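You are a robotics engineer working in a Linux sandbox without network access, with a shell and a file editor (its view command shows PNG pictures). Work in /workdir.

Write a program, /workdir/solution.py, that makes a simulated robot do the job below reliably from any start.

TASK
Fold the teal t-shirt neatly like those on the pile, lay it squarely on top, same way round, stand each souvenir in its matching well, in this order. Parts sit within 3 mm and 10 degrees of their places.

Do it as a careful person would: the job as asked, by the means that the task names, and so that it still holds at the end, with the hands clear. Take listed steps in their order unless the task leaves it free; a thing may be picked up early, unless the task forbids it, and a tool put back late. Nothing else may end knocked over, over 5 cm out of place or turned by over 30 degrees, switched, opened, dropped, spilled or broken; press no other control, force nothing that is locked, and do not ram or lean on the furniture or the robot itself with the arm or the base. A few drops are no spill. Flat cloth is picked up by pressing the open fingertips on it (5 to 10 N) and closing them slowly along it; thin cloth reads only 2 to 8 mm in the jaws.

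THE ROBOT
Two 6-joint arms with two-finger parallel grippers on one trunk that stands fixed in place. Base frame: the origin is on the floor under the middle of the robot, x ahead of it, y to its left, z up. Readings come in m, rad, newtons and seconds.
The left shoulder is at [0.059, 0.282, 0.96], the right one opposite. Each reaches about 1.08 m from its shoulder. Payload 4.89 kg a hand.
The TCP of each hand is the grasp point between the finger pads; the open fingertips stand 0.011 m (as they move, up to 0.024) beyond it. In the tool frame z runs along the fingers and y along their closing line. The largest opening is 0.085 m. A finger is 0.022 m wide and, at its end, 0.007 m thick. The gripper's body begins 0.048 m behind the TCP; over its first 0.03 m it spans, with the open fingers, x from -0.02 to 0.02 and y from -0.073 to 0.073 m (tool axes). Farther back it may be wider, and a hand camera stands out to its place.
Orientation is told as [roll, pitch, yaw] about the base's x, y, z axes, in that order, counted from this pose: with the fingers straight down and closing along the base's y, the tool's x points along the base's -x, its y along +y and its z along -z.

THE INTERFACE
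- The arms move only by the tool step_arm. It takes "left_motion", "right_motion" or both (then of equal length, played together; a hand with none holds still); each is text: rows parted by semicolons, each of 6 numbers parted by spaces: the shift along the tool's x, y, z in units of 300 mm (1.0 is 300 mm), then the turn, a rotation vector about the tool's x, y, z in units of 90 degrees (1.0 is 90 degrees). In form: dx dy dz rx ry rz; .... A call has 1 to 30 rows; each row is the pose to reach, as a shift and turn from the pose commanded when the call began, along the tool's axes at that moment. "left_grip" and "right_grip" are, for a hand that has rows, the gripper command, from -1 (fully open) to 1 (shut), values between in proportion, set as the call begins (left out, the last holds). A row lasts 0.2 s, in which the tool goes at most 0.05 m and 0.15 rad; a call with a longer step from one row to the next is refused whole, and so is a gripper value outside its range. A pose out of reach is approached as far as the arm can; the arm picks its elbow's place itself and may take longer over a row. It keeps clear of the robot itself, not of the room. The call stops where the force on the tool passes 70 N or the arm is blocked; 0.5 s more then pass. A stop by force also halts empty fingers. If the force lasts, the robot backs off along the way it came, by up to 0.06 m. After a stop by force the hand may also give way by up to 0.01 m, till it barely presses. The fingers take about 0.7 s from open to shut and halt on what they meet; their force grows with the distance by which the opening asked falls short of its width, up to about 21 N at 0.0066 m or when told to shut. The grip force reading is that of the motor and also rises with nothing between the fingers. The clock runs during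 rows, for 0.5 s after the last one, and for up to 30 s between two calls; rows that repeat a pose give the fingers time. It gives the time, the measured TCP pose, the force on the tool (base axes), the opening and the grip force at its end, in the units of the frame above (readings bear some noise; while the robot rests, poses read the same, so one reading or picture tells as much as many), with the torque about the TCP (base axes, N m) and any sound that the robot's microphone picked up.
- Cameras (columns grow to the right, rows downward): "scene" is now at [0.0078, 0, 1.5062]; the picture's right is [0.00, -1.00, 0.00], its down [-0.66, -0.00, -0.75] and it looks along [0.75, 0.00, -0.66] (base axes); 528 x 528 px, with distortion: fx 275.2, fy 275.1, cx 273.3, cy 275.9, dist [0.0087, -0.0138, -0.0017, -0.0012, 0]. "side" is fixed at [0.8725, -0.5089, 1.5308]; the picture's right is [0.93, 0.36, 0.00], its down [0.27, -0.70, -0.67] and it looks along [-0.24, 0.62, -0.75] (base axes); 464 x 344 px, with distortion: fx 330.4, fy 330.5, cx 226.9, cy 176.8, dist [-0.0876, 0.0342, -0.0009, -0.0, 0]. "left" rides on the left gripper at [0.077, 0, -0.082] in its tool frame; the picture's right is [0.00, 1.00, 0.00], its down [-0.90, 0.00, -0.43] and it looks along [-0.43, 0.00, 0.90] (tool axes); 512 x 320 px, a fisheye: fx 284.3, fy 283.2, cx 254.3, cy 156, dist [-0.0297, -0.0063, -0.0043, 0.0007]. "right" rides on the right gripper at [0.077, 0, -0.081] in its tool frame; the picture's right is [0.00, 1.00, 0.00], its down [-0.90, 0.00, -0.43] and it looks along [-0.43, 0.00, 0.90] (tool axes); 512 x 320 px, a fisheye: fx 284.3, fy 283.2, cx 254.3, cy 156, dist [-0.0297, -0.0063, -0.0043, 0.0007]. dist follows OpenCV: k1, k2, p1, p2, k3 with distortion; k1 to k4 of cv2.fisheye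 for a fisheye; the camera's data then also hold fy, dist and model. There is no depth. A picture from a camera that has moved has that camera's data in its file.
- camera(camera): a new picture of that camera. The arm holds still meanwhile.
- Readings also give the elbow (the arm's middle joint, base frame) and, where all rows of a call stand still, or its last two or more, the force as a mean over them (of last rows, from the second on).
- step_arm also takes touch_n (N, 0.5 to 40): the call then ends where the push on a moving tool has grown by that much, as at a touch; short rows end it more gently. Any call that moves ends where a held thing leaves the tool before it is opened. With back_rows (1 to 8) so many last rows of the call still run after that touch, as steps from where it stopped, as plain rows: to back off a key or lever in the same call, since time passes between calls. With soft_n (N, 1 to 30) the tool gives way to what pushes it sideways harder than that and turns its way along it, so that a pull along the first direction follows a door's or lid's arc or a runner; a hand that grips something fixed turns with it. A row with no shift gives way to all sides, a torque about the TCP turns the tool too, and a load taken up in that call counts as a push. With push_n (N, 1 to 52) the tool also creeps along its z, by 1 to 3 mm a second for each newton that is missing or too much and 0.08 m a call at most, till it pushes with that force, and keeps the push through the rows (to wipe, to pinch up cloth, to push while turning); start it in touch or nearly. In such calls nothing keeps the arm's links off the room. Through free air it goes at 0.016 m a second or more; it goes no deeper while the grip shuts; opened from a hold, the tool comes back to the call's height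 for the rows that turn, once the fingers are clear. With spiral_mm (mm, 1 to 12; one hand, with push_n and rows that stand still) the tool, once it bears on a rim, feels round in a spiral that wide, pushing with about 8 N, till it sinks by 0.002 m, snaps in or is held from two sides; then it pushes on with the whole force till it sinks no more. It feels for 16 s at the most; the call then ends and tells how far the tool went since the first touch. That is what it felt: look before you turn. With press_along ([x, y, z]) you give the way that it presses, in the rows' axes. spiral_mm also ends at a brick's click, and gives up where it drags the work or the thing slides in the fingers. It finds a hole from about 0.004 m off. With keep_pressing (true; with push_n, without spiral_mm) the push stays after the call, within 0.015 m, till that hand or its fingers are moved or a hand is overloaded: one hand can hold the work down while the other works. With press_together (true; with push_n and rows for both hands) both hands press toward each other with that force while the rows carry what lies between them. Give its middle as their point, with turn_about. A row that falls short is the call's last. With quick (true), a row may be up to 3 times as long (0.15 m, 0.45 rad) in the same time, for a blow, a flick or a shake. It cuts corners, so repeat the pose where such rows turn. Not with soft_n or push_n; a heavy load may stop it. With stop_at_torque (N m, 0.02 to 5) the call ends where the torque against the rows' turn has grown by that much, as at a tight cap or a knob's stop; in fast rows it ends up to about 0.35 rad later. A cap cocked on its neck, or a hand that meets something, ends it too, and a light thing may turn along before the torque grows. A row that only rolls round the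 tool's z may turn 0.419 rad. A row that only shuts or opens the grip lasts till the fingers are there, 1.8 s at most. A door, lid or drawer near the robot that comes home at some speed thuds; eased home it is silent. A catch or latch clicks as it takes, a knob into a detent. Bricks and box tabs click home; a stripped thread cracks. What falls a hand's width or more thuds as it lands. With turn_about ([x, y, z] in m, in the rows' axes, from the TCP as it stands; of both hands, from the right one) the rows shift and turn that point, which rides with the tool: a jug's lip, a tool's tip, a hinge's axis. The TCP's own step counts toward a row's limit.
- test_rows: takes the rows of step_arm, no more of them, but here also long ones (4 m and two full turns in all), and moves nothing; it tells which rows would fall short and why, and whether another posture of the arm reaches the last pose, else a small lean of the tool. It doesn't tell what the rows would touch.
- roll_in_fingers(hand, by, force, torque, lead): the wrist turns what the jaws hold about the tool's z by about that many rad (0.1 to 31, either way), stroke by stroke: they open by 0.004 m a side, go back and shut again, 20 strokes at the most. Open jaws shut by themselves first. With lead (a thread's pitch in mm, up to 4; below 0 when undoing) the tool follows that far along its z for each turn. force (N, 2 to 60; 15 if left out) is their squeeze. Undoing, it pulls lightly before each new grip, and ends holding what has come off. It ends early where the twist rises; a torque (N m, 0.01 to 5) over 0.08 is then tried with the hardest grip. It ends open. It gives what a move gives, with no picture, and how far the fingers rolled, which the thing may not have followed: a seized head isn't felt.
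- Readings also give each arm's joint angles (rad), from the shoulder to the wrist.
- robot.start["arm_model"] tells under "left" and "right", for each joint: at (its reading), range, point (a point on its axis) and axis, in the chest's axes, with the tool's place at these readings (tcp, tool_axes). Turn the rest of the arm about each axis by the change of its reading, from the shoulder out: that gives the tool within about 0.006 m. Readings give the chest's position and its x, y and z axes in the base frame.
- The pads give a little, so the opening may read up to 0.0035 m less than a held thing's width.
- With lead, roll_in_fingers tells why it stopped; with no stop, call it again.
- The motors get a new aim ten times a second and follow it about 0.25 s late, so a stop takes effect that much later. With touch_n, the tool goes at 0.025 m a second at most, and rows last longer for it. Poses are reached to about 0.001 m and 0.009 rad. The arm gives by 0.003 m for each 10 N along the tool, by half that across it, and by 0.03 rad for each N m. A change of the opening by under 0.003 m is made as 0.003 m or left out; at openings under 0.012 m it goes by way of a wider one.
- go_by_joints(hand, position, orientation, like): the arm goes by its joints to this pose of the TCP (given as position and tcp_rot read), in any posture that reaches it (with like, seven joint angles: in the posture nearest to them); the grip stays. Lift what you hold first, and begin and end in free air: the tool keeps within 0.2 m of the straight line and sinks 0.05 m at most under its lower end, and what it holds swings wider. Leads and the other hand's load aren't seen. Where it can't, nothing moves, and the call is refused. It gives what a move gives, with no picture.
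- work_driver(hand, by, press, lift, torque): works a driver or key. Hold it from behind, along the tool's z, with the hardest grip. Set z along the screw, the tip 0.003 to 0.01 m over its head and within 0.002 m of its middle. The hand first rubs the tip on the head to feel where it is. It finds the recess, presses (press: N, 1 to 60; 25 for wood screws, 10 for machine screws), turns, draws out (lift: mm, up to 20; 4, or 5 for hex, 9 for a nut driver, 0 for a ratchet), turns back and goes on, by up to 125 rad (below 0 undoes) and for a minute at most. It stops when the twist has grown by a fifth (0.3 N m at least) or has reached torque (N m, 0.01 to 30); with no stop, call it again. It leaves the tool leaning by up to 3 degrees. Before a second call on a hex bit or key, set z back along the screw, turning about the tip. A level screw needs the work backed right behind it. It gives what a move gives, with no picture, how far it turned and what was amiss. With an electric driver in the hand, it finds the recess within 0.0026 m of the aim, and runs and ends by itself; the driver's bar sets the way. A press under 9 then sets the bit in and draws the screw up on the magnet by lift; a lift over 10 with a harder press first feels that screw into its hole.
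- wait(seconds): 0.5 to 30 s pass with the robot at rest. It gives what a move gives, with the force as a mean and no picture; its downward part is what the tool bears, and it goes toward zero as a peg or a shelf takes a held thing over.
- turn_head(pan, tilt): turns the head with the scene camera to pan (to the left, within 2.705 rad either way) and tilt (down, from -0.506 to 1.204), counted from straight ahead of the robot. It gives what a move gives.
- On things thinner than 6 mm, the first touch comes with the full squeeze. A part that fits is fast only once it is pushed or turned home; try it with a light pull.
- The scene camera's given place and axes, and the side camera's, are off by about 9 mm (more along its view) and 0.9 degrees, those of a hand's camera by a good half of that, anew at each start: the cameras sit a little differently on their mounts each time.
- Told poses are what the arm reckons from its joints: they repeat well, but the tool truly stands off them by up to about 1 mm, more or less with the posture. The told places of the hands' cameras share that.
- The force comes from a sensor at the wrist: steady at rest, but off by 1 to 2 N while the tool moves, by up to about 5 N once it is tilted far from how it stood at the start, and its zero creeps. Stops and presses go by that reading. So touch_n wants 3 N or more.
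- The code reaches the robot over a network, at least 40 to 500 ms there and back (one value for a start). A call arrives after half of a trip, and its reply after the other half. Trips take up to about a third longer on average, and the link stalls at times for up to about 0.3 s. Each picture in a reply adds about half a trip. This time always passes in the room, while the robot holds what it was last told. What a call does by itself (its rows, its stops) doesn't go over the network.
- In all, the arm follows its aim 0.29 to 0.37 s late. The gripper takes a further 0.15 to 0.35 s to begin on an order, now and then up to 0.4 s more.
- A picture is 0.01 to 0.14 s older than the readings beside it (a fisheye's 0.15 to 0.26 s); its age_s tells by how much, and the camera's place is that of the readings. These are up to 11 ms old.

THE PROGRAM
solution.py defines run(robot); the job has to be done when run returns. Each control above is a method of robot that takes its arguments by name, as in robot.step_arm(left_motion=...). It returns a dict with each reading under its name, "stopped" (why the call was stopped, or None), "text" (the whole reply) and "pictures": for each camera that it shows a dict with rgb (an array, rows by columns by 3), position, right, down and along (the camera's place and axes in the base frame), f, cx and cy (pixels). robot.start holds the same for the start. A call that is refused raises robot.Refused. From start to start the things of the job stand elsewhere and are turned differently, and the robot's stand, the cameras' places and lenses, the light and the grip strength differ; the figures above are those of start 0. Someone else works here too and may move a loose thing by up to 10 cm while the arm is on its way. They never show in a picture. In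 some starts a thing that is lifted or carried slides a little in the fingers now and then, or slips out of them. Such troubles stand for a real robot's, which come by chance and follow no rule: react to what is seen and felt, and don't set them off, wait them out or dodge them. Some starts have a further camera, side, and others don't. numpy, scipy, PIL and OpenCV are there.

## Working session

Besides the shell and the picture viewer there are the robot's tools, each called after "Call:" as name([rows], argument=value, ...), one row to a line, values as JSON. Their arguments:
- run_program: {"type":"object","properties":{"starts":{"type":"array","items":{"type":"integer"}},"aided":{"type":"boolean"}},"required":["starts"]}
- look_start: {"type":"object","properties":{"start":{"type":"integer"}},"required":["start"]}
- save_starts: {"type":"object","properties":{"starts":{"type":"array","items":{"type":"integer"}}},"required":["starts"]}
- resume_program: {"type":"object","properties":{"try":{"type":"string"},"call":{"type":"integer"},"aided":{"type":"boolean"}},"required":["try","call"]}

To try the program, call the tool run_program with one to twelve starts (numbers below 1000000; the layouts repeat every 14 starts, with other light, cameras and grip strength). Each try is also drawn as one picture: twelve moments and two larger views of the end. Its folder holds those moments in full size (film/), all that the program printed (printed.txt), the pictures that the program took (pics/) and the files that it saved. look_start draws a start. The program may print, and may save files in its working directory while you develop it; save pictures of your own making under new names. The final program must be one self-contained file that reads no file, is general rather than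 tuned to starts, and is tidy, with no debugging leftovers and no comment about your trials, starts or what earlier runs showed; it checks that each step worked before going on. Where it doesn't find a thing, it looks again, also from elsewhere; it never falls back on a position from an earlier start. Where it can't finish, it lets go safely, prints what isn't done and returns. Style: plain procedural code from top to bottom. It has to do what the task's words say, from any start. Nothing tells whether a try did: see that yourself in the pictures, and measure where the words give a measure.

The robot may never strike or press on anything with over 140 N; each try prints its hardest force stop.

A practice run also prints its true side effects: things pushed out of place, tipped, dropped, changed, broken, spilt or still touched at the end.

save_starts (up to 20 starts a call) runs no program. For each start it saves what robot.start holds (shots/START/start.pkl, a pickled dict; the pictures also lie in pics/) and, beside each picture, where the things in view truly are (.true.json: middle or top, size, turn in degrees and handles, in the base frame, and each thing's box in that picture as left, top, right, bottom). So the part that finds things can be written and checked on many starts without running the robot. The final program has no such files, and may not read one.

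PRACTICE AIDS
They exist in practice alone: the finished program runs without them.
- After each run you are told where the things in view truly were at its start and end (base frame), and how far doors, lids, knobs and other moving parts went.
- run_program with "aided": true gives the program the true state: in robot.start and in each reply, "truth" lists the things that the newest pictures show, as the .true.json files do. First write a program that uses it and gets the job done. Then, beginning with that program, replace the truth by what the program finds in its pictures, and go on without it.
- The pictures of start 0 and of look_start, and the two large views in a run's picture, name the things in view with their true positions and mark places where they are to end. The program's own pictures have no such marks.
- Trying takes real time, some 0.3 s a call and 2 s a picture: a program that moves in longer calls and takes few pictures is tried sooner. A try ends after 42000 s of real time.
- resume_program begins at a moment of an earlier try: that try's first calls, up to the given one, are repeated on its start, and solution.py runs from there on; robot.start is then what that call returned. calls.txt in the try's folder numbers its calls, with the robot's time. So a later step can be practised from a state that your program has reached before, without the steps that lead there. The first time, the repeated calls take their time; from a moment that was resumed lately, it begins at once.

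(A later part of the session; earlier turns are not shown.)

View /workdir/v/a.png

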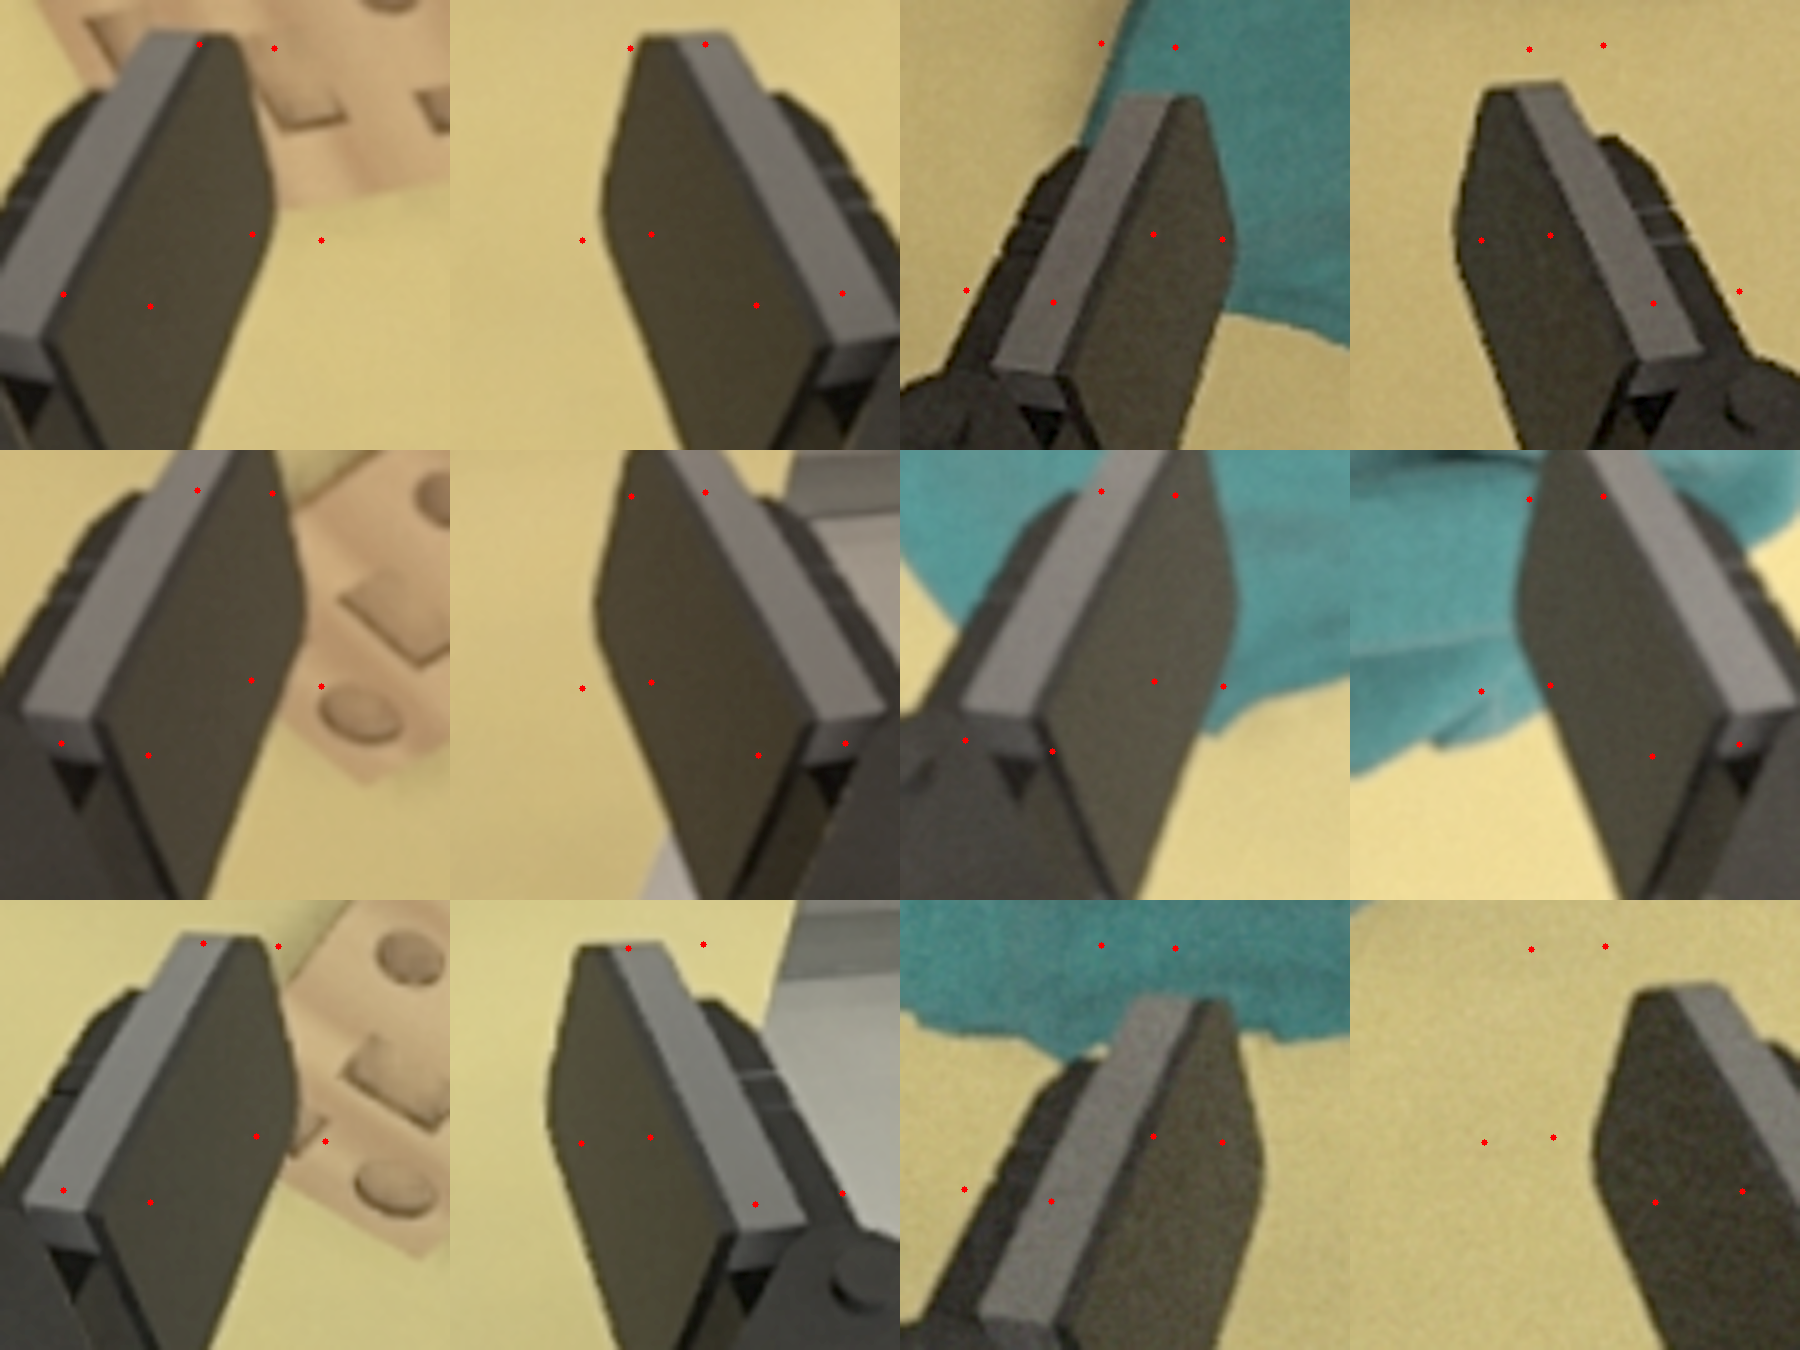

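```bash
cd /workdir; ls; ls dev runs
```

```text
dev
pics
runs
shots
solution.py
start0
v
dev:
clear0.py
cloth0.py
exp1.py
exp2.py
exp3.py
fake.py
fold0.py
lib.py
mk.sh
show.py
t1.py
t2.py
t3.py
t4.py
t5.py
t6.py
top.py

runs:
002_start8
003_start8
004_start8
005_start11
005_start12
005_start8
005_start9
006_start0
006_start1
006_start10
006_start11
006_start2
006_start3
006_start4
006_start5
006_start6
006_start7
006_start8
006_start9
007_start4
008_start6
009_start8
```

```bash
cd /workdir; cat dev/lib.py; cat dev/mk.sh
```

```text
import numpy as np, pickle, time, cv2
from scipy.spatial.transform import Rotation as Ro
R0 = np.diag([-1.0, 1.0, -1.0])
HANDS = ('left', 'right')
S = {}
_LOG = []
def log(*a):
    with open('log.txt', 'a') as f: print('[%.1f]' % S['r']['t'], *[np.round(x, 4).tolist() if isinstance(x, (np.ndarray, float, np.floating)) else x for x in a], file=f)
SG = {'left': -1, 'right': 1}
OT = {'left': 'right', 'right': 'left'}
TABLE = 0.74
def A(*v): return np.array(v, float)
def unit(v): v = np.asarray(v, float); return v / max(np.linalg.norm(v), 1e-12)
def rotm(rpy): return Ro.from_euler('xyz', rpy).as_matrix() @ R0
def rotv(v): return Ro.from_rotvec(np.asarray(v, float)).as_matrix()
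def down(yaw=0.0, pitch=0.0, roll=0.0): return rotm([roll, pitch, yaw])
def frame(z, y):
    z = unit(z); y = unit(np.asarray(y, float) - z * np.dot(y, z))
    return np.c_[np.cross(y, z), y, z]
def meas(h, r=None):
    r = r or S['r']
    return np.array(r[h + '_position']), rotm(r[h + '_tcp_rot'])
def init(robot):
    S['robot'] = robot; S['r'] = robot.start; S['n'] = 0
    S['cmd'] = {h: meas(h) for h in HANDS}
    S['t0'] = time.time(); S['truth'] = {t['name']: t for t in (robot.start.get('truth') or [])[::-1]}
def call(name, **kw):
    r = getattr(S['robot'], name)(**kw)
    if 'left_position' in r: S['r'] = r
    return r
def notes(r):
    keys = ('_mean force', '_position', '_tcp_rot', '_force', '_torque', '_width', '_joint', '_elbow', 'chest', 'head pan', 'joints allow', 't: ')
    return [l for l in r['text'].split('\n') if not (any(k in l[:26] for k in keys[:-1]) or l.startswith('t: '))]
def interp(a, b, s):
    w = Ro.from_matrix(a[1].T @ b[1]).as_rotvec()
    return a[0] + (b[0] - a[0]) * s, a[1] @ rotv(w * s)
def send(paths, grips=None, **kw):
    a = {}
    for h, path in paths.items():
        p0, Rr = S['cmd'][h]
        a[h + '_motion'] = ';'.join(' '.join('%.5f' % v for v in np.r_[Rr.T @ (p - p0) / 0.3, Ro.from_matrix(Rr.T @ R).as_rotvec() / (np.pi / 2)]) for p, R in path)
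        if grips and h in grips: a[h + '_grip'] = float(np.clip(1 - 2 * grips[h] / 0.085, -1, 1))
    r = call('step_arm', **a, **kw)
    for h, path in paths.items():
        m = meas(h)
        ok = not r['stopped'] and 'push_n' not in kw and np.linalg.norm(m[0] - path[-1][0]) < 0.006 and Ro.from_matrix(m[1].T @ path[-1][1]).magnitude() < 0.03
        S['cmd'][h] = path[-1] if ok else m
    nt = notes(r)
    if nt or r['stopped']: log('   !!', (r['stopped'] or '')[:110], [x[:150] for x in nt if x != r['stopped']])
    return r
def move(tg, v=0.2, w=0.6, grips=None, hold=0, **kw):
    """tg: hand -> pose or list of poses (same count)"""
    tg = {h: (t if isinstance(t, list) else [t]) for h, t in tg.items()}
    paths = {h: [] for h in tg}
    last = {h: S['cmd'][h] for h in tg}
    for i in range(len(next(iter(tg.values())))):
        n = 1
        nx = {h: (np.array(tg[h][i][0], float) if tg[h][i][0] is not None else last[h][0], tg[h][i][1] if tg[h][i][1] is not None else last[h][1]) for h in tg}
        for h in tg:
            n = max(n, int(np.ceil(np.linalg.norm(nx[h][0] - last[h][0]) / (v * 0.2) - 1e-6)), int(np.ceil(Ro.from_matrix(last[h][1].T @ nx[h][1]).magnitude() / (w * 0.2) - 1e-6)))
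        for h in tg:
            paths[h] += [interp(last[h], nx[h], (k + 1) / n) for k in range(n)]
            last[h] = nx[h]
    for h in tg: paths[h] += [last[h]] * hold
    n = len(next(iter(paths.values())))
    for i in range(0, n, 30):
        r = send({h: p[i:i + 30] for h, p in paths.items()}, grips, **kw)
        grips = None
        if r['stopped'] or any(S['cmd'][h] is not paths[h][min(i + 29, n - 1)] for h in tg): break
    return r
def grip(g, rows=1, **kw):
    return send({h: [S['cmd'][h]] * rows for h in g}, g, **kw)
def shot(c, name=None):
    r = call('camera', camera=c)
    p = r['pictures'][c]
    S['n'] += 1
    pickle.dump(dict(p, truth=r.get('truth'), state={k: v for k, v in S['r'].items() if k not in ('pictures', 'truth', 'text')}), open('s%03d_%s.pkl' % (S['n'], (name + '_' if name else '') + c), 'wb'))
    S['truth'] = {**S.get('truth', {}), **{t['name']: t for t in (r.get('truth') or [])[::-1]}}
    return p
def status(tag=''):
    r = S['r']
    log(tag, 'real=%.0f' % (time.time() - S['t0']), *['%s p=%s F=%s w=%.4f gf=%s' % (h[0], np.round(r[h + '_position'], 3).tolist(), r[h + '_force'], r[h + '_grip_width'], r[h + '_gripper_force']) for h in HANDS])
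def truth(name='teal t-shirt'): return S['truth'].get(name)

# ---- kinematics
def ik(h, p, R):
    """returns dict(reach, q) for the elbow-up posture"""
    s = -1 if h == 'left' else 1
    z = R[:, 2]
    W = np.asarray(p) - 0.242 * z - A(0.06, -0.42 * s, 0.96)
    r = np.hypot(W[0], W[1])
    th = np.arctan2(W[1], W[0]) - np.arcsin(np.clip(s * 0.134 / r, -1, 1))
    u, v = A(np.cos(th), np.sin(th), 0), A(-np.sin(th), np.cos(th), 0)
    a = unit(np.cross(z, v))
    W1 = W - 0.1 * a
    x, y = W1 @ u, W1[2]
    d = np.hypot(x, y)
    q3 = np.arccos(np.clip((d * d - 0.425 ** 2 - 0.392 ** 2) / (2 * 0.425 * 0.392), -1, 1))
    q2 = np.arctan2(x, y) - np.arctan2(0.392 * np.sin(q3), 0.425 + 0.392 * np.cos(q3))
    q4 = q2 + q3 + np.arctan2(a[2], a @ u)
    q5 = np.arccos(np.clip(s * z @ v, -1, 1))
    q6 = s * np.arctan2(np.cross(a, -R[:, 0]) @ z, a @ -R[:, 0])
    return d, A(s * th, q2, q3, q4, q5, q6)
# ---- cameras
def project(p, X):
    d = np.asarray(X, float) - p['position']
    x, y, z = d @ p['right'], d @ p['down'], d @ p['along']
    k = p['dist']
    if p['model'] == 'fisheye':
        r = np.maximum(np.hypot(x, y), 1e-9); t = np.arctan2(r, z); t = np.minimum(t, 1.5); t2 = t * t
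        s = t * (1 + t2 * (k[0] + t2 * (k[1] + t2 * (k[2] + t2 * k[3])))) / r
        a, b = x * s, y * s
    else:
        z = np.maximum(z, 1e-3); x = x / z; y = y / z; r2 = np.minimum(x * x + y * y, 3.0)
        s = 1 + r2 * (k[0] + r2 * (k[1] + r2 * k[4]))
        a = x * s + 2 * k[2] * x * y + k[3] * (r2 + 2 * x * x); b = y * s + k[2] * (r2 + 2 * y * y) + 2 * k[3] * x * y
    return np.stack([p['f'] * a + p['cx'], p['fy'] * b + p['cy']], -1)
def rays(p, uv):
    uv = np.asarray(uv, float).reshape(-1, 2)
    a, b = (uv[:, 0] - p['cx']) / p['f'], (uv[:, 1] - p['cy']) / p['fy']
    k = p['dist']
    if p['model'] == 'fisheye':
        rd = np.maximum(np.hypot(a, b), 1e-9); t = rd.copy()
        for _ in range(8):
            t2 = t * t; t = rd / (1 + t2 * (k[0] + t2 * (k[1] + t2 * (k[2] + t2 * k[3]))))
        c = np.c_[a / rd * np.sin(t), b / rd * np.sin(t), np.cos(t)]
    else:
        K = np.array([[p['f'], 0, p['cx']], [0, p['fy'], p['cy']], [0, 0, 1]])
        c = np.c_[cv2.undistortPoints(uv[:, None], K, np.asarray(k, float))[:, 0], np.ones(len(uv))]
        c /= np.linalg.norm(c, axis=1)[:, None]
    return c @ np.array([p['right'], p['down'], p['along']])
def onplane(p, uv, z):
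    d = rays(p, uv)
    return p['position'] + d * ((z - p['position'][2]) / d[:, 2])[:, None]
def ortho(p, box, res, z=0.745, img=None):
    """top view: rows run from far x to near x, columns from left y to right y"""
    xs = np.arange(box[1], box[0], -res); ys = np.arange(box[3], box[2], -res)
    X = np.stack(np.broadcast_arrays(xs[:, None], ys[None], z), -1)
    uv = project(p, X).astype(np.float32)
    return cv2.remap(p['rgb'] if img is None else img, uv[..., 0], uv[..., 1], cv2.INTER_LINEAR)

def heading(a): return A(np.cos(a), np.sin(a), 0)
def feasible(h, p, R, dmax=0.805):
    d, q = ik(h, p, R)
    return 0.2 < d < dmax and -1.05 < q[3] < 4.65 and 0.3 < q[4] < 2.84 and abs(q[5]) < 2.98
def route(h, a, b):
    """midpoint so that the wrist does not roll through its end stop"""
    m = interp(a, b, 0.5)
    q = [ik(h, *interp(a, b, s))[1][5] for s in np.linspace(0, 1, 12)]
    if np.abs(np.diff(q)).max() > 2.0: m = (m[0], m[1] @ rotv([0, 0, np.pi]))
    return [m, b]
def ceiling(h, p, R, z):
    """p raised toward height z as far as the arm reaches"""
    for zz in np.arange(z, p[2], -0.01):
        if ik(h, A(p[0], p[1], zz), R)[0] < 0.808: return A(p[0], p[1], zz)
    return np.array(p, float)
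def teal(rgb):
    r, g, b = cv2.split(cv2.GaussianBlur(rgb.astype(np.float32), (0, 0), 0.7))
    return (r < 0.72 * g - 1) & (b > 0.72 * g) & (b < 1.12 * g) & (r < 0.66 * b + 3) & (g > 14)
def yellow(rgb):
    r, g, b = cv2.split(cv2.GaussianBlur(rgb.astype(np.float32), (0, 0), 0.7))
    return (g > 0.76 * r) & (g < 1.02 * r) & (b < 0.74 * g) & (g > 70)
def table_edges(p):
    box, res = (0.4, 1.0, -0.5, 0.8), 0.004
    m = cv2.morphologyEx(ortho(p, box, res, TABLE, yellow(p['rgb']).astype(np.uint8)), cv2.MORPH_OPEN, np.ones((3, 3), np.uint8)) > 0
    xs = np.arange(box[1], box[0], -res); ys = np.arange(box[3], box[2], -res)
    near = np.median([xs[m[:, j]].min() for j in np.where(np.abs(ys) < 0.25)[0] if m[:, j].any()]) + 0.012
    left = np.percentile([ys[m[i]].max() for i in np.where((xs > 0.62) & (xs < 0.9))[0] if m[i].any()], 60)
    return near, left
#!/bin/bash
cd /workdir; cat dev/lib.py - > solution.py; python3 -c "import ast;ast.parse(open('/workdir/solution.py').read())"
```

```bash
cd /workdir; cat dev/clear0.py dev/cloth0.py
```

```text
# ---- aided clearing
SOUV = {'cube': dict(r=0.018, h=0.025, sides=(0.025, 0.025), tips=0.011), 'house': dict(r=0.022, h=0.036, sides=(0.036, 0.024), tips=0.012),
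        'tower': dict(r=0.0115, h=0.054, sides=(0.016, 0.016), tips=0.030), 'pawn': dict(r=0.014, h=0.044, dia=0.02, tips=0.024),
        'vase': dict(r=0.013, h=0.046, dia=0.026, tips=0.014)}
def tipz(w): return 0.024 - 0.013 * (w / 0.085) ** 2
def hand_points(w):
    pts = []
    for s in (-1, 1):
        for z, out, half in ((tipz(w), 0.007, 0.011), (0.005, 0.009, 0.011), (-0.012, 0.013, 0.011), (-0.025, 0.03, 0.015), (-0.045, 0.04, 0.02)):
            pts += [(x, s * (w / 2 + y), z) for x in (-half, 0, half) for y in (0, out / 2, out)]
    pts += [(x, y, -0.06) for x in (-0.035, 0, 0.035) for y in (-0.04, 0, 0.04)]
    pts += [(0.077 + x, y, -0.082 + z) for x, z in ((-0.018, 0.012), (0.018, -0.006), (0.005, -0.035), (0, 0.003)) for y in (-0.02, 0, 0.02)]
    return np.array(pts)
def room(p, R, w, obstacles):
    P = p + hand_points(w) @ R.T
    best = 0.02 if P[-12:, 2].min() > TABLE + 0.006 else -0.02
    for x, y, r, top in obstacles:
        best = min(best, np.maximum(np.hypot(P[:, 0] - x, P[:, 1] - y) - r, P[:, 2] - top).min())
    return best
def obstacles(W, skip):
    obs = [(t[0], t[1], SOUV[n]['r'], TABLE + SOUV[n]['h']) for n, t in W.items() if n in SOUV and n != skip]
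    if skip != 'stand':
        x, y, a = W['stand']
        obs += [(*(A(x, y, 0) + heading(a) * i + heading(a + np.pi / 2) * j)[:2], 0.027, TABLE + 0.014) for i in (-0.024, 0.024) for j in (-0.048, 0, 0.048)]
    return obs
def grasps(name, t):
    if name == 'stand':
        for e in (-1, 1):
            for f in (0, np.pi):
                for tilt in np.radians([0, -12, 12, -24, 24]):
                    R = down(t[2] + f, tilt)
                    tip = A(t[0], t[1], TABLE + 0.0085 + 0.011 * abs(np.sin(tilt))) + heading(t[2] + np.pi / 2) * e * 0.0425
                    yield tip - R[:, 2] * tipz(0.06), R, 0.059, 0.07, abs(tilt)
        return
    s = SOUV[name]
    opts = [(t[2] + k * np.pi / 2, s['sides'][1 - k % 2]) for k in range(4)] if 'sides' in s else [(a, s['dia']) for a in np.arange(0, 6.28, np.pi / 12)]
    for yaw, w in opts:
        for tilt in np.radians([0, -12, 12, -24, 24, -35, 35, -45, 45, 52]):
            R = down(yaw, tilt)
            c = A(t[0], t[1], TABLE + s['tips'] + 0.011 * abs(np.sin(tilt)) + 0.010 * np.cos(tilt))
            yield c - R[:, 2] * (tipz(w) - 0.010), R, w, max(w, 2 * s['r'] if 'dia' in s else 0) + 0.016, abs(tilt)
def travel(h, p, R, z=0.86, **kw):
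    a = S['cmd'][h]
    up = (ceiling(h, *a, z), a[1]); top = (ceiling(h, p, R, z), R)
    return move({h: [up] + route(h, up, top) + [(p, R)]}, v=0.3, w=1.2, quick=True, **kw)
REST = {'left': (A(0.5, 0.42, 1.05), down(0)), 'right': (A(0.5, -0.45, 1.05), down(0))}
def relocate(W, name, spots, hands=HANDS):
    t = W[name]; obs = obstacles(W, name); best = None
    for h in hands:
        for p, R, w, wo, tilt in grasps(name, t):
            if not feasible(h, p + A(0, 0, 0.04), R, 0.812): continue
            c0 = room(p, R, wo, obs)
            for x, y, cost in spots:
                q = p + A(x - t[0], y - t[1], 0)
                if not feasible(h, q + A(0, 0, 0.04), R): continue
                c = min(c0, room(q, R, wo, obs), 0.008)
                score = c * 200 - tilt - 0.15 * abs(ik(h, p, R)[1][5]) - cost
                if best is None or score > best[0]: best = (score, h, p, R, w, wo, q, x, y, c)
                if c >= min(c0, 0.008): break
    return best
def carry(W, name, plan):
    _, h, p, R, w, wo, q, x, y, c = plan
    log('carry', name, h, p, np.degrees(Ro.from_matrix(R @ R0).as_euler('xyz')), '->', x, y, 'room', c)
    if np.linalg.norm(S['cmd'][OT[h]][0] - REST[OT[h]][0]) > 0.05: travel(OT[h], *REST[OT[h]])
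    travel(h, ceiling(h, p, R, p[2] + 0.06), R, grips={h: wo}); shot(h, 'hover_' + name)
    move({h: (p, R)}, v=0.15)
    grip({h: 0}, rows=4); status('grasp'); shot(h, 'held_' + name)
    move({h: [(ceiling(h, p, R, p[2] + 0.062), R), (ceiling(h, q, R, q[2] + 0.062), R), (q + A(0, 0, 0.015), R), (q + A(0, 0, 0.005), R), (q, R)]}, v=0.22); status('placed')
    grip({h: wo}, rows=2)
    W[name] = (x, y, W[name][2])
    return h
def clear(near, left, y0=-0.04):
    W = {n.split()[-1]: (t['centre'][0], t['centre'][1], np.radians(t['yaw'])) for n, t in S['truth'].items() if 'souvenir' in n}
    S['home'] = W['stand']; line = y0 + 0.31
    def free(name, x, y, gap): return all(np.hypot(x - t[0], y - t[1]) > gap + (0.065 if n == 'stand' else 0) for n, t in W.items() if n != name)
    def spots(name):
        t = W[name]
        if name == 'stand':
            c = [(x, y) for x in np.arange(0.66, 1.02, 0.02) for y in np.arange(line + 0.05, left - 0.05, 0.02) if free(name, x, y, 0.115)]
            return sorted([(x, y, np.hypot(x - 0.95, y - line - 0.08)) for x, y in c], key=lambda s: s[2])
        c = [(x, y) for x in np.arange(near + 0.06, 0.93, 0.02) for y in np.arange(line + 0.02, left - 0.04, 0.02) if free(name, x, y, 0.062)]
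        return sorted([(x, y, np.hypot(x - t[0], y - t[1]) * 0.5 + 2 * max(0, x - 0.78)) for x, y in c], key=lambda s: s[2])[:25]
    for _ in range(9):
        todo = [n for n in W if W[n][1] < line + (0.045 if n == 'stand' else 0)]
        if not todo: break
        plans = {}
        for n in todo:
            b = relocate(W, n, spots(n), ('left',))
            if b is None:
                mid = sorted([(x, y, np.hypot(x - 0.8, y)) for x in np.arange(0.65, 0.95, 0.03) for y in np.arange(-0.1, 0.15, 0.03) if free(n, x, y, 0.06)], key=lambda s: s[2])
                b = relocate(W, n, mid, ('right',))
            if b is not None: plans[n] = b
        if not plans: log('no plan', todo); break
        n = max(plans, key=lambda n: plans[n][-1] * 200 + (0.1 if n == 'stand' else 0) + W[n][1] * 0.1)
        carry(W, n, plans[n])
    return W

# ---- cloth, partly aided
def corners(tag=''):
    p = shot('scene', tag); t = truth()
    log('corners', tag, t['own_corners'], 'neck', t['neck'], 'open', t['lies_open'])
    return np.array(t['own_corners'] + [t['neck']]), p
def held(h): return S['r'][h + '_grip_width'] > 0.0008
def lowest_ray(p, top):
    m = cv2.morphologyEx(teal(p['rgb']).astype(np.uint8), cv2.MORPH_OPEN, np.ones((3, 3), np.uint8))
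    v, u = np.nonzero(m)
    d = rays(p, np.c_[u, v]); o = p['position']
    hd = np.hypot(d[:, 0], d[:, 1]); s = ((top[:2] - o[:2]) @ d[:, :2].T) / hd ** 2
    X = o + d * s[:, None]
    ok = (s > 0) & (np.hypot(*(X[:, :2] - top[:2]).T) < 0.16) & (X[:, 2] < top[2])
    k = np.zeros_like(m); k[v[ok], u[ok]] = 1
    n, lab, st, _ = cv2.connectedComponentsWithStats(k)
    if n < 2: return None
    ok = lab[v, u] == 1 + np.argmax(st[1:, 4])
    low = ok & (X[:, 2] < X[ok, 2].min() + 0.012)
    return o, unit(d[low].mean(0)), X[low].mean(0)
def meet(rs):
    M = sum(np.eye(3) - np.outer(d, d) for o, d, _ in rs); b = sum((np.eye(3) - np.outer(d, d)) @ o for o, d, _ in rs)
    return np.linalg.solve(M, b)
def take_lowest(h):
    top = S['cmd'][OT[h]][0]
    C, p = corners('hang')
    r0 = lowest_ray(p, top); z = max(r0[2][2], 0.95)
    Ra, R = down(SG[h] * 1.35, -1.25), down(SG[h] * 0.6, -1.25)
    move({h: (A(top[0], top[1], z) - Ra[:, 2] * 0.2, Ra)}, v=0.3, w=1.0, quick=True, grips={h: 0.085})
    r1 = lowest_ray(shot(h, 'tipa'), top); z = r1[2][2]
    move({h: (A(top[0], top[1], z) - R[:, 2] * 0.18, R)}, v=0.24, w=0.72)
    r2 = lowest_ray(shot(h, 'tipb'), top)
    C, p = corners('hang2'); i = int(np.argmin(C[:4, 2]))
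    P = meet([r1, r2]); log('tip', P, 'true', i, C[i], 'err', P - C[i])
    if np.linalg.norm(P - C[i]) > 0.03: P = C[i] + A(0, 0, 0.005)
    Q = P + A(0, 0, 0.008) + R[:, 2] * 0.0
    move({h: [(Q - R[:, 2] * 0.09, R), (Q, R)]}, v=0.2)
    shot(h, 'tipc')
    grip({h: 0}, rows=5); status('air grasp')
    if not held(h): raise RuntimeError('missed tip')
    return i, top[2] - Q[2]
def hand_over(h, z):
    o = OT[h]; zz = 1.27
    move({h: (A(0.62, -0.04 * SG[h], zz), down(SG[h] * 0.8, -0.6)), o: (A(0.62, -0.2 * SG[o], zz), down(SG[o] * 0.8, -0.5))}, v=0.24, w=0.72)
    move({h: [S['cmd'][h]] * 4 + [(A(0.6, 0, z), down(SG[h] * 0.7, -1.1))], o: [S['cmd'][o]] * 4 + [(A(0.5, -0.33 * SG[o], 1.1), down(SG[o] * 1.0, -1.0))]}, v=0.24, grips={o: 0.085})
def lean(h, p, yaw, least=0.0):
    for t in np.radians(np.arange(0, 80, 4)):
        if t >= least and feasible(h, p + A(0, 0, 0.01), down(yaw, -t), 0.8): return down(yaw, -t)
    return down(yaw, -1.2)
def pinch(tg, opening=0.045, push=7, mode='push'):
    """tg: hand -> (point on table, yaw)"""
    poses = {}
    for h, (P, yaw) in tg.items():
        R = lean(h, A(P[0], P[1], 0.8), yaw); t = np.arccos(np.clip(-R[2, 2], -1, 1))
        poses[h] = (A(P[0], P[1], TABLE + 0.002 + 0.011 * np.sin(t)) - R[:, 2] * tipz(opening), R)
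    way = {}
    for h, (p, R) in poses.items():
        a = S['cmd'][h]; up = (ceiling(h, *a, 0.85), a[1]); top = (ceiling(h, p, R, 0.85), R)
        way[h] = [up] + route(h, up, top) + [(p + A(0, 0, 0.03), R)]
    move(way, v=0.3, w=1.0, quick=True, grips={h: opening for h in tg})
    for h in tg: shot(h, 'prepinch')
    if mode == 'push':
        move(poses, v=0.1); status('down')
        grip({h: 0 for h in tg}, rows=5, push_n=push)
    else:
        move({h: (p - A(0, 0, 0.001), R) for h, (p, R) in poses.items()}, v=0.1); status('down')
        grip({h: 0 for h in tg}, rows=6)
    status('pinched ' + mode)
    for h in tg: shot(h, 'pinched')
    move({h: (S['cmd'][h][0] + A(0, 0, 0.03), None) for h in tg}, v=0.15); status('raised')
    for h in tg: shot(h, 'raised')
    if not all(held(h) for h in tg): raise RuntimeError('missed pinch')
def both(x, z, w, yaw, pitch, y0=-0.04):
    return {h: (A(x, y0 - SG[h] * w / 2, z), down(SG[h] * yaw, pitch)) for h in HANDS}
def chain(*steps): return {h: [s[h] for s in steps] for h in HANDS}
def wrap_half(a): return (a + np.pi / 2) % np.pi - np.pi / 2
def pinch_yaw(h, P, inward, along=False):
    """yaw that closes along (or across) the inward direction"""
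    a = np.arctan2(inward[1], inward[0]) + (0 if along else np.pi / 2)
    rad = np.arctan2(P[1] + 0.42 * SG[h], P[0] - 0.06)
    return rad + wrap_half(a - rad)
```

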